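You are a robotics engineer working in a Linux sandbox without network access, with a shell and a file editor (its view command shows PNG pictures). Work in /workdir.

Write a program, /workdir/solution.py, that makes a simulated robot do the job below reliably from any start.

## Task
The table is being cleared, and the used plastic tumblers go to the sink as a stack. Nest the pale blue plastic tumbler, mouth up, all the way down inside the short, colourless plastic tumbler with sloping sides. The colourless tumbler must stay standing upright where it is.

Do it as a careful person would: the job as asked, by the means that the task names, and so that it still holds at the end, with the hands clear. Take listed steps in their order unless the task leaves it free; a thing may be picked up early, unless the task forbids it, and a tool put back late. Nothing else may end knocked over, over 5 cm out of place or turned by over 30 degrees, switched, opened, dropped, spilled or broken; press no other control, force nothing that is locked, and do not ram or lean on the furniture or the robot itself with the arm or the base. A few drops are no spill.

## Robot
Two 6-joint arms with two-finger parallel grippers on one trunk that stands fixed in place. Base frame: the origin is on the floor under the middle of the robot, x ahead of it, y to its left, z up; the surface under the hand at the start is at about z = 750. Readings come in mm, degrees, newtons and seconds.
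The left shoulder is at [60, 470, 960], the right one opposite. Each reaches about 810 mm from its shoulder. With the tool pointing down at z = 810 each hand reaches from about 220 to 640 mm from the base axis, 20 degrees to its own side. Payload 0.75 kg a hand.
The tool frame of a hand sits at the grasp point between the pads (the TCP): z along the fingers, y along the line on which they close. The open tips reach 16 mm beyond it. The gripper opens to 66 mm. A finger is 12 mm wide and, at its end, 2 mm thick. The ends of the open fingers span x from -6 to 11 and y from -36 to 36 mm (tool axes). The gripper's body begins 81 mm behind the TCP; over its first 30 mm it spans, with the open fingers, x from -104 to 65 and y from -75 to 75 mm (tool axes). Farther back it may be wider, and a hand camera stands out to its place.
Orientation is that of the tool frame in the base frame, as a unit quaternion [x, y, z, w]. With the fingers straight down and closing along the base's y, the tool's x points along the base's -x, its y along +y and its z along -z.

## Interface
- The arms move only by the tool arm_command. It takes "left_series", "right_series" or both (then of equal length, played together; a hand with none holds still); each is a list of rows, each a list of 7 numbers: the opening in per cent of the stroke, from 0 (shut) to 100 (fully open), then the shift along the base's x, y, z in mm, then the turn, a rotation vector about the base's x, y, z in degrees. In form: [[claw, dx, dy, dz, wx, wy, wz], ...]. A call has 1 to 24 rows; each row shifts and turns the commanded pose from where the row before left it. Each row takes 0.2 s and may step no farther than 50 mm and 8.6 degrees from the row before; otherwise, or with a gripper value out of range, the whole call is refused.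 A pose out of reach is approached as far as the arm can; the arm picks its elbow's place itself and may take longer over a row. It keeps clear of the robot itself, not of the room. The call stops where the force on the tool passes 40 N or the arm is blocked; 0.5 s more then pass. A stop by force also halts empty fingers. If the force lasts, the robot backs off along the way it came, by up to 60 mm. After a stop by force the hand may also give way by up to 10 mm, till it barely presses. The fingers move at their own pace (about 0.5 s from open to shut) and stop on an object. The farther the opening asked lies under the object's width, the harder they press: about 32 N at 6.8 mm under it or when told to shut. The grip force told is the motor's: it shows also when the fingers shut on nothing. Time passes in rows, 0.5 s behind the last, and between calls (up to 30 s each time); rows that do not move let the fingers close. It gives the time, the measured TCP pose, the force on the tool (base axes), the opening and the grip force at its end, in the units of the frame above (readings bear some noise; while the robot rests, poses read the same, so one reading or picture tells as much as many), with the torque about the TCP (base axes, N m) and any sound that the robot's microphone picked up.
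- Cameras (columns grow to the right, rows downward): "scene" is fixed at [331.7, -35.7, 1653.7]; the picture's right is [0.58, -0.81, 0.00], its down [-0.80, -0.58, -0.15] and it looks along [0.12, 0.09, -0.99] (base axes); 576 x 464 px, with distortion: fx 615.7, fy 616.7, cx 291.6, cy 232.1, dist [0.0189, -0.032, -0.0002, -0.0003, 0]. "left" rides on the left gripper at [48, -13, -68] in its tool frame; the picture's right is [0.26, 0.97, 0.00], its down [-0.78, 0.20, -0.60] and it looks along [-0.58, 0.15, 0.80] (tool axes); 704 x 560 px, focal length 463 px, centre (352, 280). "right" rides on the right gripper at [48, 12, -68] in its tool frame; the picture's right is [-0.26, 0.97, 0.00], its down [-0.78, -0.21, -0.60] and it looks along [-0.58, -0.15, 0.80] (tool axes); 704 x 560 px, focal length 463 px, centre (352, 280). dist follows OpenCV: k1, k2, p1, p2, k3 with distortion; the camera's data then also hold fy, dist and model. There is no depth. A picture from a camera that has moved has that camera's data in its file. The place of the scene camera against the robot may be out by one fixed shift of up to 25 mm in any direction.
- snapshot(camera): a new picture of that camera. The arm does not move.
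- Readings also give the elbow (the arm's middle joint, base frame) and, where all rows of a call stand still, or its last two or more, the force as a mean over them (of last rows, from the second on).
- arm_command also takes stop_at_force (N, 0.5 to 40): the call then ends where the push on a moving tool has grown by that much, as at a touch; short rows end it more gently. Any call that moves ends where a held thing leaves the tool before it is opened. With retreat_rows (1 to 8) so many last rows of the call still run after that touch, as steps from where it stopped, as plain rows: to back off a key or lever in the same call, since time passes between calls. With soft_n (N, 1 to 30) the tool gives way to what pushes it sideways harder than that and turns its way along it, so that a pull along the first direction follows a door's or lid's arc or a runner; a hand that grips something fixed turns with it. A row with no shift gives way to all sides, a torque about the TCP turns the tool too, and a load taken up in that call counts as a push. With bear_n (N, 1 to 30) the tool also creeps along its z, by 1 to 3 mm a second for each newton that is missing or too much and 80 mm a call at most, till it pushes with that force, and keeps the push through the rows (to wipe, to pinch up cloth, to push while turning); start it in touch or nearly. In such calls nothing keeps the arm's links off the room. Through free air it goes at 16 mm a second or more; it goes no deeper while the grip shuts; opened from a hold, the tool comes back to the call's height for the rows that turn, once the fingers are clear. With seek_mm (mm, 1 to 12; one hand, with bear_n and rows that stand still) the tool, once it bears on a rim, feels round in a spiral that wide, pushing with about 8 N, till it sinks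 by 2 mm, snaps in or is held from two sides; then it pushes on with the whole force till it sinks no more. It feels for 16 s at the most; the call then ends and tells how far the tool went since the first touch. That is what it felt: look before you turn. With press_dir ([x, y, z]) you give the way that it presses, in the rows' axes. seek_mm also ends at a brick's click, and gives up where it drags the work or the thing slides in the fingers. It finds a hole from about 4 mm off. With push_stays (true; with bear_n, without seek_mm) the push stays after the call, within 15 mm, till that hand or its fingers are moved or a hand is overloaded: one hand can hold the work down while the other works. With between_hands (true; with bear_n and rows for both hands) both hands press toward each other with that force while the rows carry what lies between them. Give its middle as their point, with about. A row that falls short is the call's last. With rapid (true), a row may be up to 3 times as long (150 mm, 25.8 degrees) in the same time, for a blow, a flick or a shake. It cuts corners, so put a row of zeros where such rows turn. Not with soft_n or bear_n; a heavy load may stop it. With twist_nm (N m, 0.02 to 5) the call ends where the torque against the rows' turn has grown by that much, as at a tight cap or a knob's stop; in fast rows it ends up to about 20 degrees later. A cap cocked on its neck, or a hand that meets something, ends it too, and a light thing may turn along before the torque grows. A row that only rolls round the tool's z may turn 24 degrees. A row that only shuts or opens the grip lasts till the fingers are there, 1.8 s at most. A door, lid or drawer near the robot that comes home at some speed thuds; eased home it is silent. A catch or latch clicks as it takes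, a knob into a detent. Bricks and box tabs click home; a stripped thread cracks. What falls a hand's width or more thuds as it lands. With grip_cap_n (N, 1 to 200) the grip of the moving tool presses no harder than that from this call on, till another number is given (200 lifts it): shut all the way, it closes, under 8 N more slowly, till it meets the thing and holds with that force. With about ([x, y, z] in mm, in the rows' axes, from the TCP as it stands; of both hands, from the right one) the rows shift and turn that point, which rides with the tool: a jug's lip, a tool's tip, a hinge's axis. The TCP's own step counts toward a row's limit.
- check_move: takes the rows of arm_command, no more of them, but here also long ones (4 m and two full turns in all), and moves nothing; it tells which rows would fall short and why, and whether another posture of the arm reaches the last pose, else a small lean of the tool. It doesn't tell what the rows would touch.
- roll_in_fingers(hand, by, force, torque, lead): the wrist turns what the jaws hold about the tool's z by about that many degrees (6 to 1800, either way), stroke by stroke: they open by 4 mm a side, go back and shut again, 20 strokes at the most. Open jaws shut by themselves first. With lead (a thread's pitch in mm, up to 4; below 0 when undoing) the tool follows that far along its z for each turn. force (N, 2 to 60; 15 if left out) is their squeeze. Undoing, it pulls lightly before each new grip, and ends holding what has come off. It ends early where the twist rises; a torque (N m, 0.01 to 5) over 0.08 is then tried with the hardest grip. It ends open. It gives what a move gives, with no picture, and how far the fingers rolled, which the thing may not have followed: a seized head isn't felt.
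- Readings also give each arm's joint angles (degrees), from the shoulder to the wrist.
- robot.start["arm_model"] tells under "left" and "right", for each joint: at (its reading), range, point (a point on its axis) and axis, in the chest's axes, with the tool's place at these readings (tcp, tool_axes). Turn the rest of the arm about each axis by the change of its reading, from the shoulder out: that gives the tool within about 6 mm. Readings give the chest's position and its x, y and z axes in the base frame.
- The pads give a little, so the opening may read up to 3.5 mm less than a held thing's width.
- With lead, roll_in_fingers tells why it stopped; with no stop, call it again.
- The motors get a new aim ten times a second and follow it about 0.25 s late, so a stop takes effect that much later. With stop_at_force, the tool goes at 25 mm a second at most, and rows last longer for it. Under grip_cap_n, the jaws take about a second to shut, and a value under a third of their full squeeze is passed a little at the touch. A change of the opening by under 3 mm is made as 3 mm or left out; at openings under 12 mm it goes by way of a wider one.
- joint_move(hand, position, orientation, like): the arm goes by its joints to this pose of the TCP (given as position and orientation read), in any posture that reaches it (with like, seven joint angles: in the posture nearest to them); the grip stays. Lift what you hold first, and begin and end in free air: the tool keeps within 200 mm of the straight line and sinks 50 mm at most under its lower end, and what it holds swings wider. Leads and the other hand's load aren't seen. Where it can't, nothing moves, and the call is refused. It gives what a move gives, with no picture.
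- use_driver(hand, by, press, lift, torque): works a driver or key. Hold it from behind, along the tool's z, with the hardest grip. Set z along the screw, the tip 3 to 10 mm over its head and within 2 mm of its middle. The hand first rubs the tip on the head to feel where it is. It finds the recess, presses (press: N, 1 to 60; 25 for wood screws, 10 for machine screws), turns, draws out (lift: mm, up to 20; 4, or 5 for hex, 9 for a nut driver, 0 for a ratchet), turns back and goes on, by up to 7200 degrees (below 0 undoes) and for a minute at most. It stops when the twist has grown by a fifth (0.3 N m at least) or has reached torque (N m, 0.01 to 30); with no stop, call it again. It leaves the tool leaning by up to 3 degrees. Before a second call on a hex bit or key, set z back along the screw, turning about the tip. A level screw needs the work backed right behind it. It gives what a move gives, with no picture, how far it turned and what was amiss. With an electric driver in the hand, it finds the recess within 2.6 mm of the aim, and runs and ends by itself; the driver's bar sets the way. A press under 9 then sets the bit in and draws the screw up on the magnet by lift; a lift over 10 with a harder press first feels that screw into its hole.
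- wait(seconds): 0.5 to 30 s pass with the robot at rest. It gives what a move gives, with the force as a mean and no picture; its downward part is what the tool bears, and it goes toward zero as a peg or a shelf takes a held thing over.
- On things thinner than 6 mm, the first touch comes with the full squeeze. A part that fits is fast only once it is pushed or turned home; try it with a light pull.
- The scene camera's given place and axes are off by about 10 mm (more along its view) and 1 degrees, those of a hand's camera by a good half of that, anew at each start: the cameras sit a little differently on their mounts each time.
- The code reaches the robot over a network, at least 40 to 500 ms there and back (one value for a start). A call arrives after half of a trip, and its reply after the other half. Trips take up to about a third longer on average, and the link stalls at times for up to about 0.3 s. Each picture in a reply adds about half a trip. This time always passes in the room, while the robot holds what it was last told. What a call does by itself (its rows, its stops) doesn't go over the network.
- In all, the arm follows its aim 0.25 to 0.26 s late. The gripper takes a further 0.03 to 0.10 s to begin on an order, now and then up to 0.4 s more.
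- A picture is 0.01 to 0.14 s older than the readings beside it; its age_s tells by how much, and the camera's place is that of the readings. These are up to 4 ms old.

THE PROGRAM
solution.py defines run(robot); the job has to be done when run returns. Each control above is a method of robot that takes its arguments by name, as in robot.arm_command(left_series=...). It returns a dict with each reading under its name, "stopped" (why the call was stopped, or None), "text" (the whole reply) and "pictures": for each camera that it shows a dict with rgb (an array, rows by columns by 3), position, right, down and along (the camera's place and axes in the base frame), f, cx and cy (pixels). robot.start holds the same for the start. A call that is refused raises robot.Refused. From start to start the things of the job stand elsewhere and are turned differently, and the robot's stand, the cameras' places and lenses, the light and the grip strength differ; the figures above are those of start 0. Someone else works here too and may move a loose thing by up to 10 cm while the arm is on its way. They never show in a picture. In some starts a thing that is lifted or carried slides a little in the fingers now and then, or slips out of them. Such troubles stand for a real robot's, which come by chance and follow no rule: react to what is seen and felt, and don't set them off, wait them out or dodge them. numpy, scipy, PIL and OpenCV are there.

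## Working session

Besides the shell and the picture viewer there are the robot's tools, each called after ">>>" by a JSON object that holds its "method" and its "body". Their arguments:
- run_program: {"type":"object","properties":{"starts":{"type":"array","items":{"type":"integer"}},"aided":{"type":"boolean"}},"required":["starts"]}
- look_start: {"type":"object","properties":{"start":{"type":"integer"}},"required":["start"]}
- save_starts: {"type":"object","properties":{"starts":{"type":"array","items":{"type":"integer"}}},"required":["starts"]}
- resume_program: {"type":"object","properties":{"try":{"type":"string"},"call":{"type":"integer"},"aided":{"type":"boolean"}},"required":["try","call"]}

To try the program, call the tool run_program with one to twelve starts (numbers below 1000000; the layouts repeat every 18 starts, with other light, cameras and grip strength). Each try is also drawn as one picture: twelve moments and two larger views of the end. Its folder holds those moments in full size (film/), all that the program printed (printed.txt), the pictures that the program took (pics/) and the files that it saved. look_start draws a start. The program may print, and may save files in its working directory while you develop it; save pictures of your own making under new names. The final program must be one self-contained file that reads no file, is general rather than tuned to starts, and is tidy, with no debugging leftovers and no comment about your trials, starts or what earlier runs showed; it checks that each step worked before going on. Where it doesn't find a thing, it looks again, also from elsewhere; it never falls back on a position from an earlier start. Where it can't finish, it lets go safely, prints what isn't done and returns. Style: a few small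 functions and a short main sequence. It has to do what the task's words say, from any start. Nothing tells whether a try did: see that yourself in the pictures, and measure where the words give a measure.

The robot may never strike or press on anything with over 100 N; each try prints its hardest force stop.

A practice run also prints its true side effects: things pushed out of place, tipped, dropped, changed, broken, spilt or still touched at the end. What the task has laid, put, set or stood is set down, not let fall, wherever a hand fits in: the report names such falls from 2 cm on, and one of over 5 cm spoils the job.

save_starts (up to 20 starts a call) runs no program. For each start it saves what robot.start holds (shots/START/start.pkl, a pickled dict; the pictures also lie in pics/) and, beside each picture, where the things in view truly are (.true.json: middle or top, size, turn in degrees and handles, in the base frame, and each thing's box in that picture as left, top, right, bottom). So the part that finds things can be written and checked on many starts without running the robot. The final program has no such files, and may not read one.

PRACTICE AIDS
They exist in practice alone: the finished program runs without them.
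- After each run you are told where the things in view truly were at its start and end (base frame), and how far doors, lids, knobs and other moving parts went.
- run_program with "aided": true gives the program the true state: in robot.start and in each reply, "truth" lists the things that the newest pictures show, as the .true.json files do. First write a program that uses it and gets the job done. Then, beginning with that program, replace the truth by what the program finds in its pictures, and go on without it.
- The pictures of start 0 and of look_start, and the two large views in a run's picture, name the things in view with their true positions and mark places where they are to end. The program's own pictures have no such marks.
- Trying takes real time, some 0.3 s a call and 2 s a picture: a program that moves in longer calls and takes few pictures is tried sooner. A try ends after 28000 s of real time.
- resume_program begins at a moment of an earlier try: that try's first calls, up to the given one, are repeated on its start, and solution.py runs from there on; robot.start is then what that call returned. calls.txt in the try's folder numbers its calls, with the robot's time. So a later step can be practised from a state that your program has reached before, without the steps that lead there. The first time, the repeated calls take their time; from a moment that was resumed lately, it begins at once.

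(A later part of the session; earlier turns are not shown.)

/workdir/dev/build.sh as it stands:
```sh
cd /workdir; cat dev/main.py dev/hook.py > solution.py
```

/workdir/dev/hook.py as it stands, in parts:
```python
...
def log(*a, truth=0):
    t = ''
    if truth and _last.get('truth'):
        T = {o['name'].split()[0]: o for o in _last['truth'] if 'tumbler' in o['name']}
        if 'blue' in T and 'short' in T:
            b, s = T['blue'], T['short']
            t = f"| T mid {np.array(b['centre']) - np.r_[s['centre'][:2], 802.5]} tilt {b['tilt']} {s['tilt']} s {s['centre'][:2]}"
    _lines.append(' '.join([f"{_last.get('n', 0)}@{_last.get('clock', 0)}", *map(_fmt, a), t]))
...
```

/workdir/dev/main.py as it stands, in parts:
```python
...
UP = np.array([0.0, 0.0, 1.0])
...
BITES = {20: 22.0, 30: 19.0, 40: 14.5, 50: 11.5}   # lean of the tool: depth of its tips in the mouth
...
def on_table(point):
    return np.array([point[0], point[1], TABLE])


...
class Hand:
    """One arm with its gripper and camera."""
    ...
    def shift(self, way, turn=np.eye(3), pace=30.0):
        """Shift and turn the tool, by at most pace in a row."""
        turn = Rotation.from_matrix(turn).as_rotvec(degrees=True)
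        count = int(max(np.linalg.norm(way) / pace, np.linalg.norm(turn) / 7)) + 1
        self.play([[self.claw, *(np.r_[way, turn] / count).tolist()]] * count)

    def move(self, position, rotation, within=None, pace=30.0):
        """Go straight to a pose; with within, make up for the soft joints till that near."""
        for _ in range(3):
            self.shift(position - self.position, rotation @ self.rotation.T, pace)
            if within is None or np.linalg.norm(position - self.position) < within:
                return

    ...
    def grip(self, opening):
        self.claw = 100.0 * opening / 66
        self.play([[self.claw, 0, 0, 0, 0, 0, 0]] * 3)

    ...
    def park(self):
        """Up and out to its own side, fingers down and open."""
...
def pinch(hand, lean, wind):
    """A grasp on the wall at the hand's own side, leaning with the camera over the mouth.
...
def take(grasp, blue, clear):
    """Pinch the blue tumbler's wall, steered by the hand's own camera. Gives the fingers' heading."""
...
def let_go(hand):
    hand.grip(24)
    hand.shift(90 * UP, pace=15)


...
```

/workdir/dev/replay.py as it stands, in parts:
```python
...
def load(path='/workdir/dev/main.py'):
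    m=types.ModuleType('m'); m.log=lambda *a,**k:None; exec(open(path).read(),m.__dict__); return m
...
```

>>> {"method": "run_program", "body": {"starts": [110,106,3114,105], "aided": true}}

```text
start 110: the program ran to its end; ended at 339 s after 237 calls; force stops 0; side effects: none; picture: runs/012_start110/film.png
truly, at the start (base frame, mm): blue plastic tumbler middle [393.0, 159.0, 803.0], turned 131.0 degrees; short plastic tumbler middle [558.0, 10.0, 793.0], turned 5.0 degrees
truly, at the end (base frame, mm): blue plastic tumbler middle [526.0, 97.0, 803.0], turned 155.0 degrees; short plastic tumbler middle [558.0, 10.0, 793.0], turned 5.0 degrees; dish rag middle [719.0, 314.0, 753.0], its own corners [[620.0, 420.0, 754.0], [702.0, 172.0, 754.0], [812.0, 209.0, 755.0], [734.0, 454.0, 753.0]], 99% lying open; rice crumb middle [607.0, -132.0, 753.0], turned 120.0 degrees; flower mug middle [834.0, 164.0, 798.0], turned 73.0 degrees; rice crumb middle [640.0, -152.0, 753.0], turned -20.0 degrees; rice crumb middle [612.0, -176.0, 753.0], turned -90.0 degrees; rice crumb middle [672.0, -164.0, 753.0], turned -170.0 degrees; dirty teaspoon middle [813.0, -146.0, 790.0], turned -104.0 degrees; dirty teaspoon middle [844.0, -147.0, 790.0], turned -64.0 degrees

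start 106: the program ran to its end; ended at 223 s after 185 calls; force stops 0; side effects: beaker tipped; picture: runs/012_start106/film.png
truly, at the start (base frame, mm): blue plastic tumbler middle [526.0, 88.0, 803.0], turned -168.0 degrees; short plastic tumbler middle [383.0, -37.0, 793.0], turned 78.0 degrees; rice crumb middle [607.0, -182.0, 753.0], turned 120.0 degrees; rice crumb middle [600.0, -248.0, 753.0], turned 50.0 degrees; rice crumb middle [612.0, -226.0, 753.0], turned -90.0 degrees; rice crumb middle [640.0, -202.0, 753.0], turned -20.0 degrees
truly, at the end (base frame, mm): blue plastic tumbler middle [754.0, 41.0, 780.0], turned 10.0 degrees; short plastic tumbler middle [383.0, -37.0, 793.0], turned 78.0 degrees; dish rag middle [719.0, 264.0, 753.0], its own corners [[620.0, 370.0, 754.0], [702.0, 122.0, 754.0], [812.0, 159.0, 755.0], [734.0, 404.0, 753.0]], 99% lying open; rice crumb middle [640.0, -202.0, 753.0], turned -20.0 degrees; blue pattern bowl middle [828.0, -165.0, 776.0], turned -90.0 degrees; dirty teaspoon middle [813.0, -196.0, 790.0], turned -104.0 degrees; rice crumb middle [672.0, -214.0, 753.0], turned -170.0 degrees; dirty teaspoon middle [844.0, -197.0, 790.0], turned -64.0 degrees; rice crumb middle [612.0, -226.0, 753.0], turned -90.0 degrees; rice crumb middle [600.0, -248.0, 753.0], turned 50.0 degrees
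self.name} hand was stopped: {reply['stopped']}")
<run_path>.Trouble: the left hand was stopped: stopped in row 5 (left hand): the held thing left the tool; the commanded pose is now the measured one

start 3114: the program ran to its end; ended at 88 s after 78 calls; force stops 0; side effects: beaker tipped; picture: runs/012_start3114/film.png
truly, at the start (base frame, mm): blue plastic tumbler middle [510.0, 181.0, 803.0], turned -12.0 degrees; short plastic tumbler middle [543.0, -73.0, 793.0], turned 19.0 degrees
truly, at the end (base frame, mm): blue plastic tumbler middle [558.0, 122.0, 780.0], turned -7.0 degrees; short plastic tumbler middle [543.0, -73.0, 793.0], turned 19.0 degrees; dish rag middle [719.0, 214.0, 753.0], its own corners [[620.0, 320.0, 754.0], [702.0, 72.0, 754.0], [812.0, 109.0, 755.0], [734.0, 354.0, 753.0]], 99% lying open; flower mug middle [834.0, 64.0, 798.0], turned 73.0 degrees; rice crumb middle [607.0, -232.0, 753.0], turned 120.0 degrees; empty sachet middle [836.0, 210.0, 756.0], its own corners [[798.0, 220.0, 750.0], [836.0, 171.0, 751.0], [873.0, 201.0, 750.0], [836.0, 249.0, 750.0]], 100% lying open; rice crumb middle [640.0, -252.0, 753.0], turned -20.0 degrees; rice crumb middle [612.0, -276.0, 753.0], turned -90.0 degrees; rice crumb middle [672.0, -264.0, 753.0], turned -170.0 degrees; rice crumb middle [600.0, -298.0, 753.0], turned 50.0 degrees
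self.name} hand was stopped: {reply['stopped']}")
<run_path>.Trouble: the left hand was stopped: stopped in row 1 (left hand): the held thing left the tool; the commanded pose is now the measured one

start 105: the program ran to its end; ended at 279 s after 239 calls; force stops 0; side effects: none; picture: runs/012_start105/film.png
truly, at the start (base frame, mm): blue plastic tumbler middle [439.0, 159.0, 803.0], turned 176.0 degrees; short plastic tumbler middle [465.0, -65.0, 793.0], turned -64.0 degrees; rice crumb middle [507.0, -232.0, 753.0], turned 120.0 degrees; dish rag middle [619.0, 214.0, 753.0], its own corners [[520.0, 320.0, 754.0], [602.0, 72.0, 754.0], [712.0, 109.0, 755.0], [634.0, 354.0, 753.0]], 99% lying open; rice crumb middle [512.0, -276.0, 753.0], turned -90.0 degrees; rice crumb middle [500.0, -298.0, 753.0], turned 50.0 degrees; rice crumb middle [540.0, -252.0, 753.0], turned -20.0 degrees
truly, at the end (base frame, mm): blue plastic tumbler middle [555.0, 127.0, 803.0], turned -171.0 degrees; short plastic tumbler middle [465.0, -65.0, 793.0], turned -64.0 degrees; dish rag middle [619.0, 214.0, 753.0], its own corners [[520.0, 320.0, 754.0], [602.0, 72.0, 754.0], [712.0, 109.0, 755.0], [634.0, 354.0, 753.0]], 99% lying open; flower mug middle [734.0, 64.0, 798.0], turned 73.0 degrees; empty sachet middle [736.0, 210.0, 756.0], its own corners [[698.0, 220.0, 750.0], [736.0, 171.0, 751.0], [773.0, 201.0, 750.0], [736.0, 249.0, 750.0]], 100% lying open; rice crumb middle [500.0, -298.0, 753.0], turned 50.0 degrees; rice crumb middle [512.0, -276.0, 753.0], turned -90.0 degrees; rice crumb middle [507.0, -232.0, 753.0], turned 120.0 degrees; rice crumb middle [540.0, -252.0, 753.0], turned -20.0 degrees; rice crumb middle [572.0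, -264.0, 753.0], turned -170.0 degrees; blue pattern bowl middle [728.0, -215.0, 776.0], turned -90.0 degrees
```

```bash
cd /workdir && sh dev/build.sh; for d in runs/012_*; do echo $d; grep -v 'pick\|offset\|shut' $d/log.txt | cut -c1-200 | tail -12; done
```

```text
runs/012_start105
23@None 20 200 4.0/t2/z43x-10 4.0/t3/z42x-8 4.0/t5/z42x-9 3.9/t4/z42x-7 3.9/t4/z42x-8 
53@None 20 10 3.6/t5/z41x-9 3.6/t5/z40x-7 3.6/t7/z41x-8 3.1/t6/z43x-6 3.1/t6/z43x-6 
83@None 40 200 4.0/t1/z38x-37 3.3/t7/z39x-28 3.4/t9/z41x-28 2.9/t9/z42x-27 2.9/t9/z42x-27 
113@None 40 10 5.5/t1/z37x-34 5.2/t5/z40x-27 5.0/t8/z42x-27 4.8/t7/z43x-26 4.8/t7/z42x-27 
143@None 40 18 5.2/t2/z36x-34 4.0/t8/z42x-24 4.0/t10/z43x-24 3.4/t13/z45x-21 3.4/t13/z45x-21 
173@None 40 200 4.3/t1/z38x-33 4.3/t2/z39x-29 3.8/t7/z42x-27 3.8/t6/z42x-26 3.8/t6/z41x-27 
203@None 40 10 4.8/t1/z37x-32 4.6/t4/z40x-27 4.6/t6/z40x-27 4.5/t5/z40x-26 4.5/t5/z39x-27 
233@None 50 10 5.8/t3/z29x-44 5.0/t7/z35x-36 5.0/t9/z35x-35 5.0/t8/z35x-36 5.0/t8/z34x-37 
runs/012_start106
137@None 40 18 5.1/t1/z44x-30 3.7/t11/z55x-24 3.5/t13/z56x-25 3.5/t12/z56x-24 3.5/t12/z56x-24 
165@None 40 200 6.2/t4/z41x-29 6.2/t4/z42x-28 6.2/t6/z44x-29 6.0/t5/z44x-28 6.0/t5/z43x-29 
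185@222.9 STOPPED arm_command stopped in row 5 (left hand): the held thing left the tool; the commanded pose is now the measured one 
lf.shift(position - self.position, rotation @ self.rotation.T, pace)
    ~~~~~~~~~~^^^^^^^^^^^^^^^^^^^^^^^^^^^^^^^^^^^^^^^^^^^^^^^^^^^^^^^^^^^^
  File "solution.py", line 336, in shift
    self.play([[self.claw, *(np.r_[way, turn] / count).tolist()]] * count)
    ~~~~~~~~~^^^^^^^^^^^^^^^^^^^^^^^^^^^^^^^^^^^^^^^^^^^^^^^^^^^^^^^^^^^^^
  File "solution.py", line 330, in play
    raise Trouble(f"the {self.name} hand was stopped: {reply['stopped']}")
<run_path>.Trouble: the left hand was stopped: stopped in row 5 (left hand): the held thing left the tool; the commanded pose is now the measured one

runs/012_start110
23@None 20 200 4.7/t2/z44x-14 3.9/t4/z46x-6 4.0/t7/z46x-7 3.8/t7/z47x-5 3.8/t7/z46x-5 
51@None 20 10 4.0/t5/z42x-12 3.2/t8/z46x-4 3.1/t11/z45x-5 3.0/t8/z46x-4 3.0/t9/z45x-4 
81@None 40 200 4.4/t4/z32x-43 3.1/t10/z39x-27 3.1/t13/z38x-27 3.1/t11/z39x-27 3.1/t11/z39x-28 
111@None 40 10 4.9/t3/z31x-41 4.8/t5/z32x-29 4.4/t10/z35x-27 4.3/t8/z36x-28 4.3/t8/z36x-28 
141@None 40 18 5.1/t3/z31x-40 4.5/t8/z35x-27 4.2/t13/z36x-24 4.0/t11/z37x-26 4.0/t11/z37x-26 
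171@None 40 200 5.9/t1/z34x-39 5.9/t3/z35x-30 5.9/t5/z36x-31 5.1/t7/z40x-28 5.1/t7/z39x-27 
201@None 40 10 6.1/t2/z35x-38 6.0/t4/z38x-29 5.9/t7/z39x-28 5.9/t5/z38x-29 5.9/t5/z39x-29 
231@None 50 10 7.9/t4/z21x-54 6.8/t8/z28x-39 6.1/t14/z31x-35 6.1/t12/z31x-37 6.1/t12/z30x-37 
runs/012_start3114
78@88.0 SOUND ['heard: thud'] 
   ~~~~^^^
  File "solution.py", line 738, in run
    hand.shift(np.array([0, 150. * d, 0])); note()
    ~~~~~~~~~~^^^^^^^^^^^^^^^^^^^^^^^^^^^^
  File "solution.py", line 336, in shift
    self.play([[self.claw, *(np.r_[way, turn] / count).tolist()]] * count)
    ~~~~~~~~~^^^^^^^^^^^^^^^^^^^^^^^^^^^^^^^^^^^^^^^^^^^^^^^^^^^^^^^^^^^^^
  File "solution.py", line 330, in play
    raise Trouble(f"the {self.name} hand was stopped: {reply['stopped']}")
<run_path>.Trouble: the left hand was stopped: stopped in row 1 (left hand): the held thing left the tool; the commanded pose is now the measured one
```

```bash
cd /workdir && for d in runs/012_start106 runs/012_start3114; do echo $d; grep '^[0-9]*@[^ ]* [245]0 ' $d/log.txt | cut -c1-200; grep 'shut\|pick' $d/log.txt | tail -2; done; python3 - <<'E'
import pickle
for run,a in (('012_start106',-4),('012_start3114',-9)):
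  C=pickle.load(open(f'/workdir/runs/{run}/calls.pkl','rb'))
  for n,k,r in C[a:]:
    if n!='snapshot': print(n,r['clock'],r['left_position'],r['left_opening'],r['left_finger_force'],len(k.get('left_series',[])),r['stopped'])
    else: print([(o['centre'],o['tilt']) for o in r['truth'] if o['name'].startswith('blue pl')])
E
```

```text
runs/012_start106
23@None 20 200 4.4/t1/z44x-12 4.1/t1/z45x-13 3.5/t9/z47x-10 3.0/t10/z49x-8 3.0/t10/z48x-8 
51@None 20 10 5.1/t1/z43x-13 3.5/t11/z52x-5 3.5/t13/z53x-6 3.5/t12/z52x-5 3.5/t12/z52x-6 
79@None 40 200 4.4/t1/z50x-30 3.2/t9/z59x-25 3.2/t12/z58x-25 3.2/t10/z59x-25 3.2/t10/z58x-26 
107@None 40 10 6.4/t2/z42x-29 6.2/t1/z42x-30 6.2/t4/z43x-30 6.0/t2/z43x-30 6.0/t3/z42x-30 
137@None 40 18 5.1/t1/z44x-30 3.7/t11/z55x-24 3.5/t13/z56x-25 3.5/t12/z56x-24 3.5/t12/z56x-24 
165@None 40 200 6.2/t4/z41x-29 6.2/t4/z42x-28 6.2/t6/z44x-29 6.0/t5/z44x-28 6.0/t5/z43x-29 
181@None pick [-0.18 -0.06 0.35] [-0.5 0.6 57.3] 0.87 
182@219.4 shut 6.7 [-2.6 -4.1 3.9] 
runs/012_start3114
23@None 20 200 4.6/t0/z47x-14 4.0/t5/z52x-7 4.0/t8/z51x-7 3.8/t9/z52x-5 3.8/t9/z52x-5 
51@None 20 10 5.1/t1/z46x-14 4.6/t5/z48x-7 4.6/t7/z47x-7 4.4/t6/z49x-7 4.4/t6/z48x-8 
69@None pick [0.15 0.32 0.99] [1.8 0.9 57.3] 0.85 
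70@81.1 shut 5.5 [4.0 15.4 -0.6] 
arm_command 219.4 [648.5, 110.9, 851.1] 6.7 17.8 3 None
arm_command 220.6 [648.5, 110.8, 851.1] 6.7 18.0 3 None
[([646.0, 84.0, 804.0], 3)]
arm_command 222.9 [650.0, 109.3, 941.1] 0.7 0.1 5 stopped in row 5 (left hand): the held thing left the tool; the commanded pose is now the measured one
arm_command 81.1 [548.4, 224.9, 849.7] 5.5 26.8 3 None
arm_command 82.3 [548.5, 224.9, 849.7] 5.5 27.2 3 None
[([547.0, 177.0, 803.0], 1)]
arm_command 84.0 [547.0, 225.2, 946.5] 1.7 27.2 5 None
arm_command 84.8 [548.2, 224.5, 970.9] 1.7 27.1 1 None
[([561.0, 183.0, 914.0], 6)]
arm_command 86.7 [549.3, 78.0, 989.3] 1.7 26.8 6 None
[([559.0, 39.0, 929.0], 6)]
arm_command 88.0 [550.0, 80.6, 983.3] 0.0 21.3 6 stopped in row 1 (left hand): the held thing left the tool; the commanded pose is now the measured one
```

```bash
cd /workdir && cat > dev/exp1.py <<'E'


def run(robot):
    hands = Hand(robot, "left"), Hand(robot, "right")
    hand = hands[0]; hands[1].park()
    def true():
        t = robot.snapshot(camera="left")["truth"]
        return [o for o in t if o['name'].startswith('blue pl')][0]
    T = {o['name'].split()[0]: on_table(o['centre']) for o in robot.start['truth'] if 'tumbler' in o['name']}
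    blue, clear = T['blue'], T['short']; home = blue.copy()
    for lean, bite, pace in ((20, 22, 30), (20, 22, 6), (20, 32, 30), (20, 32, 6), (30, 27, 30), (30, 27, 6)) * 2 + ((40, 23, 6), (40, 23, 30)) * 2:
        BITES[lean] = bite
        g = pinch(hand, lean, -1)
        take(g, blue, clear)
        out = [lean, bite, pace]
        def note():
            o = true(); rel = (np.array(o['centre']) - hand.position) @ hand.rotation
            out.append(f"{hand.opening}/t{o['tilt']}/z{rel[2]:.0f}x{rel[0]:.0f}")
            return o
        note()
        p0 = hand.position.copy()
        hand.shift(45 * UP, pace=pace); note()
        hand.shift(90 * UP, pace=pace); o = note()
        p0[:2] += (home - o['centre'])[:2]
        hand.move(p0 + 25 * UP, hand.rotation, pace=12); note(); hand.move(p0 - 1 * UP, hand.rotation, pace=6)
        log(*out)
        let_go(hand); hand.grip(66)
        blue = on_table(true()['centre'])
E
cat dev/main.py dev/exp1.py dev/hook.py > solution.py
```

```text
(no output)
```

>>> {"method": "run_program", "body": {"starts": [106,3114,109], "aided": true}}

```text
start 106: the program ran to its end; ended at 365 s after 357 calls; force stops 0; side effects: none; picture: runs/013_start106/film.png
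truly, at the start (base frame, mm): blue plastic tumbler middle [526.0, 88.0, 803.0], turned -168.0 degrees; short plastic tumbler middle [383.0, -37.0, 793.0], turned 78.0 degrees; rice crumb middle [607.0, -182.0, 753.0], turned 120.0 degrees; rice crumb middle [600.0, -248.0, 753.0], turned 50.0 degrees; rice crumb middle [612.0, -226.0, 753.0], turned -90.0 degrees; rice crumb middle [640.0, -202.0, 753.0], turned -20.0 degrees
truly, at the end (base frame, mm): blue plastic tumbler middle [548.0, 78.0, 803.0], turned -26.0 degrees; short plastic tumbler middle [383.0, -37.0, 793.0], turned 78.0 degrees; rice crumb middle [640.0, -202.0, 753.0], turned -20.0 degrees; rice crumb middle [612.0, -226.0, 753.0], turned -90.0 degrees; rice crumb middle [672.0, -214.0, 753.0], turned -170.0 degrees; rice crumb middle [600.0, -248.0, 753.0], turned 50.0 degrees

start 3114: the program ran to its end; ended at 369 s after 381 calls; force stops 0; side effects: none; picture: runs/013_start3114/film.png
truly, at the start (base frame, mm): blue plastic tumbler middle [510.0, 181.0, 803.0], turned -12.0 degrees; short plastic tumbler middle [543.0, -73.0, 793.0], turned 19.0 degrees
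truly, at the end (base frame, mm): blue plastic tumbler middle [526.0, 169.0, 803.0], turned 70.0 degrees; short plastic tumbler middle [543.0, -73.0, 793.0], turned 19.0 degrees; dish rag middle [719.0, 214.0, 753.0], its own corners [[620.0, 320.0, 754.0], [702.0, 72.0, 754.0], [812.0, 109.0, 755.0], [734.0, 354.0, 753.0]], 99% lying open; empty sachet middle [836.0, 210.0, 756.0], its own corners [[798.0, 220.0, 750.0], [836.0, 171.0, 751.0], [873.0, 201.0, 750.0], [836.0, 249.0, 750.0]], 100% lying open; flower mug middle [834.0, 64.0, 798.0], turned 73.0 degrees; rice crumb middle [600.0, -298.0, 753.0], turned 50.0 degrees

start 109: the program ran to its end; ended at 379 s after 381 calls; force stops 0; side effects: none; picture: runs/013_start109/film.png
truly, at the start (base frame, mm): blue plastic tumbler middle [417.0, 146.0, 803.0], turned -169.0 degrees; short plastic tumbler middle [355.0, -50.0, 793.0], turned -179.0 degrees; rice crumb middle [557.0, -182.0, 753.0], turned 120.0 degrees
truly, at the end (base frame, mm): blue plastic tumbler middle [429.0, 142.0, 803.0], turned -131.0 degrees; short plastic tumbler middle [355.0, -50.0, 793.0], turned -179.0 degrees
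```

```bash
cd /workdir && sh dev/build.sh; for d in runs/013_*; do echo $d; grep '^[0-9]*@[^ ]* [2345]0 \|STOP' $d/log.txt | cut -d' ' -f2- | cut -c1-200; done
```

```text
runs/013_start106
20 22 30 4.4/t2/z43x-13 4.1/t2/z44x-13 3.7/t7/z47x-8 2.3/t14/z49x-3 
20 22 6 4.1/t0/z47x-14 3.9/t2/z48x-13 3.2/t7/z52x-6 3.2/t7/z53x-8 
20 32 30 6.0/t2/z35x-12 6.0/t2/z34x-12 6.0/t1/z34x-12 6.0/t1/z35x-12 
20 32 6 6.2/t2/z35x-13 6.2/t2/z34x-12 3.0/t9/z39x-2 3.0/t9/z39x-2 
30 27 30 6.9/t3/z36x-20 6.9/t1/z36x-19 6.9/t1/z36x-20 6.9/t1/z37x-20 
30 27 6 7.1/t2/z37x-21 6.9/t2/z36x-20 6.9/t2/z36x-21 6.9/t1/z37x-20 
20 22 30 4.4/t1/z48x-13 4.1/t3/z50x-11 3.7/t6/z51x-8 3.5/t7/z51x-7 
20 22 6 4.4/t1/z47x-13 4.4/t2/z47x-13 4.4/t2/z48x-13 4.1/t1/z47x-13 
20 32 30 4.1/t6/z35x-10 3.9/t3/z36x-9 3.9/t3/z35x-10 3.9/t4/z36x-9 
20 32 6 5.3/t5/z33x-11 5.1/t3/z33x-10 2.8/t8/z36x-4 2.8/t8/z36x-3 
30 27 30 6.9/t2/z37x-20 6.2/t1/z38x-18 4.4/t14/z46x-9 4.1/t14/z46x-8 
30 27 6 6.9/t4/z36x-20 7.4/t6/z46x-17 3.5/t7/z44x-13 3.5/t7/z44x-14 
40 23 6 9.4/t6/z31x-25 7.4/t7/z36x-22 3.9/t19/z45x-9 3.9/t20/z46x-9 
40 23 30 8.5/t3/z35x-29 5.3/t7/z42x-23 5.3/t7/z43x-24 5.3/t8/z44x-23 
40 23 6 9.0/t4/z33x-27 6.9/t5/z38x-24 6.9/t5/z39x-24 6.9/t8/z39x-24 
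40 23 30 9.2/t5/z33x-27 7.6/t4/z35x-24 3.9/t16/z46x-13 3.7/t18/z46x-13 
runs/013_start109
20 22 30 4.5/t0/z49x-13 4.2/t2/z49x-12 4.2/t2/z49x-12 4.2/t1/z50x-12 
20 22 6 4.5/t1/z47x-13 4.2/t2/z47x-11 4.2/t2/z47x-11 4.2/t3/z47x-10 
20 32 30 3.1/t8/z36x-6 3.1/t5/z36x-6 3.1/t5/z36x-7 3.1/t8/z36x-6 
20 32 6 3.8/t6/z36x-7 3.5/t4/z37x-7 3.5/t4/z37x-7 3.5/t6/z37x-7 
30 27 30 7.3/t2/z36x-21 6.6/t1/z38x-19 6.3/t1/z37x-20 6.3/t3/z38x-19 
30 27 6 7.0/t1/z38x-20 6.6/t0/z39x-19 6.6/t0/z38x-20 6.6/t3/z39x-19 
20 22 30 4.5/t1/z44x-14 4.5/t2/z45x-14 4.5/t2/z45x-14 4.5/t2/z45x-13 
20 22 6 4.5/t0/z45x-13 4.2/t2/z47x-14 4.2/t2/z46x-13 4.2/t2/z47x-13 
20 32 30 5.9/t1/z36x-13 5.6/t1/z37x-13 5.6/t2/z36x-13 5.6/t1/z37x-13 
20 32 6 5.6/t1/z37x-13 5.2/t1/z39x-12 5.2/t1/z39x-12 5.2/t2/z39x-13 
30 27 30 6.6/t1/z39x-21 6.6/t1/z39x-21 6.3/t1/z39x-21 6.3/t2/z40x-20 
30 27 6 7.3/t1/z37x-20 7.0/t1/z37x-20 7.0/t1/z37x-20 7.0/t3/z38x-19 
40 23 6 7.7/t2/z38x-27 6.3/t3/z41x-24 6.3/t3/z41x-25 6.3/t5/z42x-24 
40 23 30 8.8/t3/z35x-26 7.7/t3/z37x-24 7.7/t2/z37x-25 7.7/t5/z37x-24 
40 23 6 8.4/t3/z34x-26 8.0/t3/z35x-25 7.7/t3/z35x-26 7.7/t5/z35x-24 
40 23 30 7.7/t2/z38x-27 7.0/t2/z39x-27 7.0/t2/z39x-27 7.0/t4/z40x-26 
runs/013_start3114
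20 22 30 4.8/t0/z46x-14 4.6/t3/z47x-12 4.6/t3/z47x-11 4.0/t5/z50x-9 
20 22 6 4.6/t1/z46x-13 4.4/t1/z46x-10 4.4/t1/z46x-9 4.4/t2/z47x-10 
20 32 30 4.9/t4/z35x-12 4.9/t2/z35x-11 4.2/t3/z36x-8 4.2/t5/z37x-10 
20 32 6 6.1/t2/z36x-14 5.7/t3/z35x-11 5.7/t2/z34x-9 5.7/t4/z35x-11 
30 27 30 6.7/t3/z34x-22 6.7/t1/z35x-20 6.7/t1/z35x-19 6.5/t3/z36x-21 
30 27 6 7.2/t3/z33x-23 7.2/t2/z33x-21 7.0/t1/z33x-19 7.0/t3/z34x-21 
20 22 30 4.8/t1/z45x-13 4.8/t2/z45x-12 4.8/t2/z45x-11 4.6/t1/z46x-12 
20 22 6 4.4/t1/z46x-13 4.2/t3/z45x-9 4.2/t2/z45x-9 4.2/t4/z45x-9 
20 32 30 5.1/t4/z34x-11 4.9/t2/z33x-11 4.9/t1/z33x-9 4.9/t4/z34x-10 
20 32 6 4.9/t3/z34x-13 4.4/t0/z36x-10 3.0/t9/z40x-3 3.0/t11/z40x-5 
30 27 30 6.7/t2/z36x-21 6.5/t1/z36x-20 6.5/t2/z35x-19 6.5/t2/z37x-20 
30 27 6 6.7/t1/z35x-23 5.9/t3/z38x-18 4.0/t14/z48x-6 3.6/t20/z49x-4 
40 23 6 9.1/t3/z29x-30 7.0/t5/z34x-25 4.6/t13/z38x-16 4.6/t14/z39x-18 
40 23 30 8.0/t2/z31x-32 7.0/t2/z34x-27 4.0/t13/z50x-15 4.0/t15/z50x-17 
40 23 6 9.1/t3/z29x-30 7.4/t3/z33x-27 7.2/t4/z33x-25 7.2/t6/z34x-26 
40 23 30 9.5/t3/z28x-31 6.8/t5/z34x-25 6.8/t6/z34x-22 6.7/t7/z34x-25 
```

```bash
cd /workdir && wc -l dev/main.py && sed -n 1,330p dev/main.py
```

```text
715 dev/main.py
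"""Nest the pale blue tumbler in the short colourless one.

One hand pinches the blue tumbler's wall and carries it; the camera of the other hand
watches both tumblers and steers it in. Lengths are in mm, in the base frame.
"""
from collections import namedtuple
from itertools import product

import cv2
import numpy as np
from scipy.spatial.transform import Rotation

UP = np.array([0.0, 0.0, 1.0])
TABLE = 750.0

# A tumbler's height, its bright rim and floor ring as (radius, height), and its outer wall.
Shape = namedtuple("Shape", "name height rim ring wall")
BLUE = Shape("blue", 105.0, (34.25, 104.0), (20.25, 2.8), ((25.6, 1.4), (31.35, 72.0)))
CLEAR = Shape("colourless", 85.0, (34.25, 84.0), (20.3, 3.0), ((25.45, 1.6), (31.25, 58.0)))
RIM, RING, WALL = 0, 1, 2
FOUND, SURE = 0.45, 0.72   # shares of an outline that must show: where it is expected, and anywhere

SEAT = 32.0            # the blue foot wedges on the colourless wall this far above the table
CARRY_HEIGHT = 122.0   # of the blue foot above the table
BITES = {20: 22.0, 30: 19.0, 40: 14.5, 50: 11.5}   # lean of the tool: depth of its tips in the mouth
EASY = 12.0            # degrees to spare in every joint are enough
# Points on the outside of the fingers and the gripper's body, in the tool frame.
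GRIPPER = np.array([(x, y, z) for z in (-81, -130) for x, y in
                    ((-104, -40), (-104, 40), (-40, -75), (-40, 75), (-40, 0), (65, -75), (65, 75))]
                   + [(-10, y, z) for y, z in ((-25, 16), (25, 16), (-45, -30), (45, -30))], float)
# The corners of an open finger's silhouette in its own camera, in the tool frame.
FINGER = np.array([(-5.7, 33, -14.9), (-1.2, 33, 15.1), (9.2, 33, 15.1), (9.2, 35, 15.1), (14, 41.2, -4.9)])

# A tumbler as seen: the middle of its foot, its axis, and the share of its outline that showed.
Sight = namedtuple("Sight", "foot axis seen", defaults=(0.0,))


def unit(v):
    return v / np.linalg.norm(v, axis=-1, keepdims=True)


def angle(a, b):
    return np.degrees(np.arccos(np.clip(a @ b, -1, 1)))


def turn_onto(a, b):
    """The shortest rotation that takes direction a to direction b."""
    return Rotation.align_vectors([b], [a])[0].as_matrix()


# ---------------------------------------------------------------- seeing

class View:
    """A picture with its camera. Plastic is brighter in blue, bluer or less red than what is behind it."""

    def __init__(self, picture):
        self.data = picture
        self.eye = np.array(picture["position"], float)
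        self.axes = np.array([picture[k] for k in ("right", "down", "along")], float)
        self.rgb = cv2.GaussianBlur(picture["rgb"].astype(np.float32), (0, 0), 0.7)
        red, _, blue = cv2.split(np.log(self.rgb + 0.5 * np.median(self.rgb[..., 2]) + 5))
        self.light = np.dstack([blue, 1.3 * (blue - red), -0.7 * red])

    def project(self, points):
        local = (points - self.eye) @ self.axes.T
        xy = local[..., :2] / np.maximum(local[..., 2:], 1.0)
        k1, k2 = self.data.get("dist", (0, 0))[:2]
        r2 = np.minimum((xy ** 2).sum(-1, keepdims=True), 1.0)
        focal = self.data["f"], self.data.get("fy", self.data["f"])
        return xy * (1 + k1 * r2 + k2 * r2 ** 2) * focal + (self.data["cx"], self.data["cy"]) - 0.5

    def scale(self, points):
        """Pixels to the mm at these points."""
        return self.data["f"] / np.maximum((points - self.eye) @ self.axes[2], 30.0)

    def shows(self, pixels):
        return ((pixels > 2) & (pixels < np.array(self.rgb.shape[1::-1]) - 3)).all(-1)


def sample(image, pixels):
    return cv2.remap(image, pixels.astype(np.float32), None, cv2.INTER_LINEAR,
                     borderMode=cv2.BORDER_REPLICATE)


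def outline(view, shape, feet, axes, count):
    """Points, steps to the next and kinds along the rim, floor ring and silhouette, for each foot and axis."""
    towards = view.eye - feet
    height = (towards * axes).sum(1, keepdims=True)
    across = towards - height * axes
    distance = np.linalg.norm(across, axis=1, keepdims=True) + 1e-6
    front, axis = (across / distance)[:, None], axes[..., None, :]
    side = np.cross(axis, front)
    (r0, z0), (r1, z1) = shape.wall
    slope = (r1 - r0) / (z1 - z0)
    graze = np.arccos(np.minimum((r0 + slope * (height - z0)) / distance, 1.0))

    def arc(radius, z, turn):
        cos, sin = np.cos(turn)[..., None], np.sin(turn)[..., None]
        step = radius * np.ptp(turn, axis=-1, keepdims=True)[..., None] / turn.shape[-1]
        return feet[:, None] + z * axis + radius * (cos * front + sin * side), step * (cos * side - sin * front)

    def flank(sign):
        (low, _), (high, _) = arc(r0, z0, sign * graze), arc(r1, z1, sign * graze)
        share = np.linspace(0.1, 0.95, count // 4)[:, None]
        return low + share * (high - low), sign * np.sin(graze[..., None]) * (high - low) * np.gradient(share, axis=0)

    parts = [arc(*shape.rim, np.arange(count) * 2 * np.pi / count),
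             arc(*shape.ring, np.arange(count // 2) * 4 * np.pi / count),
             arc(r0, z0, graze * np.linspace(-0.8, 0.8, count // 4)), flank(1), flank(-1)]
    kinds = np.repeat([RIM, RING, WALL], [count, count // 2, 3 * (count // 4)])
    points, tangents = (np.concatenate(part, axis=1) for part in zip(*parts))
    return points, tangents, kinds


def in_picture(view, points, tangents):
    """Pixels of outline points, the normals there, pointing out, and the length that each stands for."""
    pixels = view.project(points)
    along = (view.project(points + 0.05 * tangents) - pixels) / 0.05 + 1e-9
    lengths = np.linalg.norm(along, axis=-1)
    return pixels, along[..., ::-1] * (-1, 1) / lengths[..., None], lengths / view.scale(points)


def contrast(image, pixels, steps, kinds):
    """How well pixels lie on a bright line (rim, ring) or on the edge of a brighter body."""
    inner, middle, outer = (sample(image, pixels + k * steps) for k in (-1, 0, 1))
    line = middle - (inner + outer) / 2 - 0.3 * np.abs(inner - outer)
    edge = sample(image, pixels - 0.5 * steps) - sample(image, pixels + 0.5 * steps)
    both = np.where(kinds[..., None] == WALL, edge, line)
    return np.maximum(np.maximum(both[..., 0], both[..., 1]), both[..., 2])


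def match(view, shape, feet, axes):
    """How well the tumbler's outline roughly matches the picture, for each foot and axis."""
    image = cv2.GaussianBlur(view.light, (0, 0), max(0.6, np.median(view.scale(feet))))
    axes, scores = np.broadcast_to(axes, feet.shape), []
    for first in range(0, len(feet), 5000):
        batch = slice(first, first + 5000)
        points, tangents, kinds = outline(view, shape, feet[batch], axes[batch], 24)
        pixels, normals, lengths = in_picture(view, points, tangents)
        steps = normals * np.maximum(2.5, 4 * view.scale(points))[..., None]
        votes = np.clip(contrast(image, pixels, steps, kinds), -0.03, 0.08) * view.shows(pixels)
        scores.append((votes * lengths) @ np.array([1.0, 0.8, 0.6])[kinds])
    return np.concatenate(scores)


def best_feet(view, shape, feet, axis, keep):
    """The few distinct places among feet where the tumbler's outline matches best."""
    feet = feet[view.shows(view.project(feet + shape.height * axis)) | view.shows(view.project(feet))]
    if not len(feet):
        return []
    scores, pixels, found = match(view, shape, feet, axis), view.project(feet + shape.height * axis), []
    while len(found) < keep and scores.max() > 0:
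        found.append(feet[scores.argmax()])
        scores[np.linalg.norm(pixels - pixels[scores.argmax()], axis=1) < 8 * view.scale(found[-1])] = 0
    return found


def nearest_edges(view, pixels, normals, kinds, scale, reach):
    """For each outline pixel: the way along its normal to the edge, and the edge's strength."""
    offsets = np.linspace(-1, 1, 41) * np.maximum(reach * scale, 1.5)[:, None]
    probes = pixels[:, None] + offsets[..., None] * normals[:, None]
    steps = (normals * np.maximum(2.0, 1.8 * scale)[:, None])[:, None]
    beside = normals[:, None, ::-1] * (-1, 1)
    votes = np.mean([contrast(view.light, probes + k * beside, steps, kinds[:, None])
                     for k in (-1.5, 0, 1.5)], axis=0)
    peak = (votes * (1 - 0.3 * np.linspace(-1, 1, 41) ** 2)).argmax(1)
    rows = np.arange(len(pixels))
    return offsets[rows, peak], votes[rows, peak] * ((peak > 0) & (peak < 40) & view.shows(pixels))


def fit(view, shape, foot, axis, lean=6.0):
    """Refine a tumbler's place, and its axis by about lean degrees, on the picture's edges."""
    first_axis = axis
    for reach in (6, 5, 4, 3, 2, 2, 1.5, 1.5):
        (points,), (tangents,), kinds = outline(view, shape, foot[None], axis, 96)
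        pixels, normals, lengths = in_picture(view, points, tangents)
        scale = view.scale(points)
        way, strength = nearest_edges(view, pixels, normals, kinds, scale, reach)
        tilts = np.linalg.svd(axis[None])[2][1:]
        middle = foot + shape.height / 2 * axis
        motions = [*np.eye(3), *(np.radians(np.cross(t, points - middle)) for t in tilts)]
        slopes = np.array([((view.project(points + m) - pixels) * normals).sum(1) for m in motions]).T
        slack = np.maximum(0.5, max(0.15 * reach, 0.4) * scale)
        prior = np.array([20, 20, 20, lean, lean]) ** -2.0
        pull = np.r_[0, 0, 0, np.degrees(tilts @ np.cross(axis, first_axis))]
        step = np.zeros(5)
        for _ in range(6):
            miss = (way - slopes @ step) / slack
            weights = lengths / 2 * np.clip(strength / 0.08, 0, 1) / (1 + miss ** 2) ** 1.5 / slack ** 2
            step = np.linalg.solve((slopes.T * weights) @ slopes + np.diag(prior),
                                   (slopes.T * weights) @ way + prior * pull)
        axis = Rotation.from_rotvec(step[3:] @ tilts, degrees=True).apply(axis)
        foot = middle + step[:3] - shape.height / 2 * axis
    good = (np.abs(miss) < 1.5) & (strength > 0.03)
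    return Sight(foot, axis, np.average(good, weights=lengths))


def grid(*spans):
    """All combinations of (from, to, step)."""
    ticks = [np.arange(low, high + 1e-6, step) for low, high, step in spans]
    return np.stack(np.meshgrid(*ticks), -1).reshape(-1, len(spans))


def swivel(view, shape, sight, pivot):
    """A new fit after trying other axes through the point at height pivot."""
    tilts = grid((-16, 16, 2), (-16, 16, 2)) @ np.linalg.svd(sight.axis[None])[2][1:]
    axes = Rotation.from_rotvec(tilts, degrees=True).apply(sight.axis)
    feet = sight.foot + pivot * (sight.axis - axes)
    best = match(view, shape, feet, axes).argmax()
    return fit(view, shape, feet[best], axes[best])


def quality(sight):
    return sight.seen


def best_sight(view, shape, foot, axis, spread):
    """The best fit within about spread of an expected place and axis."""
    sights = [fit(view, shape, foot, axis)]
    if quality(sights[0]) > 0.8:
        return sights[0]
    ray = np.linalg.svd(unit(foot + shape.height / 2 * axis - view.eye)[None])[2]
    feet = foot + grid((-24, 24, 8), *[(-spread, spread, 2.5)] * 2) @ ray
    sights += [fit(view, shape, start, axis) for start in best_feet(view, shape, feet, axis, 3)]
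    sights += [swivel(view, shape, sight, pivot) for sight in sights for pivot in (0, shape.height)]
    sight = max(sights, key=quality)
    return max(sight, fit(view, shape, sight.foot, sight.axis), key=quality)


def find_near(view, shape, foot, axis, spread):
    """The tumbler near an expected place and axis, or None."""
    sight = best_sight(view, shape, foot, axis, spread)
    return sight if sight.seen > FOUND else None


def camera_offset(view, position, rotation):
    """How far, in the tool frame, the open fingers appear from where the given mount puts them."""
    share = np.linspace(0.08, 0.92, 10)[:, None]
    points = np.concatenate([FINGER[i] + share * (FINGER[i + 1] - FINGER[i]) for i in (0, 1, 3)])
    tangents = np.repeat(unit(np.diff(FINGER, axis=0))[[0, 1, 3]], len(share), axis=0)
    points, tangents = np.r_[points, points * (1, -1, 1)], np.r_[tangents, tangents * (-1, 1, -1)]
    warmth = 2 * np.log(view.rgb[..., 0] + 8) - np.log(view.rgb[..., 2] + 8)
    offset = np.zeros(3)
    for step, count in ((2.0, 10), (0.8, 6), (0.3, 6)):
        offsets = offset + grid(*[(-count * step, count * step, step)] * 3)
        pixels, normals, _ = in_picture(view, position + (points + offsets[:, None]) @ rotation.T,
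                                        tangents @ rotation.T)
        image, steps = cv2.GaussianBlur(warmth, (0, 0), 2.5 * step), (4 * step + 1) * normals
        scores = np.tanh((sample(image, pixels - steps) - sample(image, pixels + steps)) / 0.5).mean(1)
        offset = offsets[scores.argmax()]
    return offset, scores.max()


def tint(view, shape, sight):
    """How much bluer it is just inside the silhouette than just outside."""
    pixels = view.project(outline(view, shape, sight.foot[None], sight.axis, 48)[0][0])
    hull = cv2.convexHull(pixels.astype(np.float32))[:, 0]
    middle = view.project(sight.foot + 0.6 * shape.height * sight.axis)
    colours = np.log(sample(view.rgb, middle + np.multiply.outer([0.85, 1.15], hull - middle)) + 3)
    inside, outside = colours[..., 2] - colours[..., 0]
    return np.median(inside - 0.5 * outside)


def standing_tumblers(view):
    """The tumblers standing anywhere on the table in this picture, by shape."""
    lean, heights = (1.5, (0, 0, 1)) if view.eye[2] > 1300 else (6.0, (-15, 15, 15))
    feet = grid((130, 700, 2.5), (-470, 470, 2.5), heights) + TABLE * UP
    found = []
    for foot in best_feet(view, CLEAR, feet, UP, 5) + best_feet(view, BLUE, feet, UP, 5):
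        shape, sight = max(((s, fit(view, s, foot, UP, lean)) for s in (CLEAR, BLUE)),
                           key=lambda pair: pair[1].seen)
        if sight.seen < SURE:
            continue
        top = sight.foot + shape.height * sight.axis
        clear, blue = (fit(view, s, top - s.height * sight.axis, sight.axis, lean) for s in (CLEAR, BLUE))
        blueness = (tint(view, shape, sight) - 0.2 + 0.6 * (blue.seen - clear.seen)
                    + 0.02 * (angle(clear.axis, UP) - angle(blue.axis, UP)))
        found.append((sight.seen, BLUE, blue) if blueness > 0 else (sight.seen, CLEAR, clear))
    return {shape: on_table(sight.foot) for _, shape, sight in sorted(found, key=lambda f: f[0])}


def free_spots(view, blue, clear):
    """Places with bare table all around: there it has the colour that it has between the tumblers."""
    spots = np.r_[[(blue + clear) / 2], grid((260, 580, 40), (-200, 200, 40), (TABLE, TABLE, 1))]
    patches = view.project(spots[:, None] + grid((-60, 60, 20), (-60, 60, 20), (0, 0, 1)))
    tones = np.diff(np.log(sample(cv2.blur(view.rgb, (5, 5)), patches) + 10))
    return spots[np.abs(tones - np.median(tones[0], axis=0)).max((1, 2)) < 0.2]


def on_table(point):
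    return np.array([point[0], point[1], TABLE])


# ---------------------------------------------------------------- moving

class Trouble(Exception):
    """A step did not work."""


class Hand:
    """One arm with its gripper and camera."""

    def __init__(self, robot, name):
        self.robot, self.name, self.side = robot, name, 1 if name == "left" else -1
        self.shoulder = np.array([60.0, 470.0 * self.side, 960.0])
        self.claw, self.offset, self.grasp, self.bearings = 100.0, np.zeros(3), None, []
        self.read(robot.start)

    def read(self, reply):
        self.position = np.array(reply[self.name + "_position"])
        self.rotation = Rotation.from_quat(reply[self.name + "_orientation"]).as_matrix()
        self.opening = reply[self.name + "_opening"]
        return reply

    def view(self):
        view = View(self.robot.snapshot(camera=self.name)["pictures"][self.name])
        view.eye -= self.rotation @ self.offset
        return view

    def calibrate(self):
        """Find the camera's true place on the hand from the open fingers in its picture."""
        self.offset = np.zeros(3)
        self.offset, score = camera_offset(self.view(), self.position, self.rotation)
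        log("offset", self.name, self.offset, score * 100)

    def play(self, rows):
        for first in range(0, len(rows), 24):
            reply = self.read(self.robot.arm_command(**{self.name + "_series": rows[first:first + 24]}))
            if reply["stopped"]:
                raise Trouble(f"the {self.name} hand was stopped: {reply['stopped']}")
```

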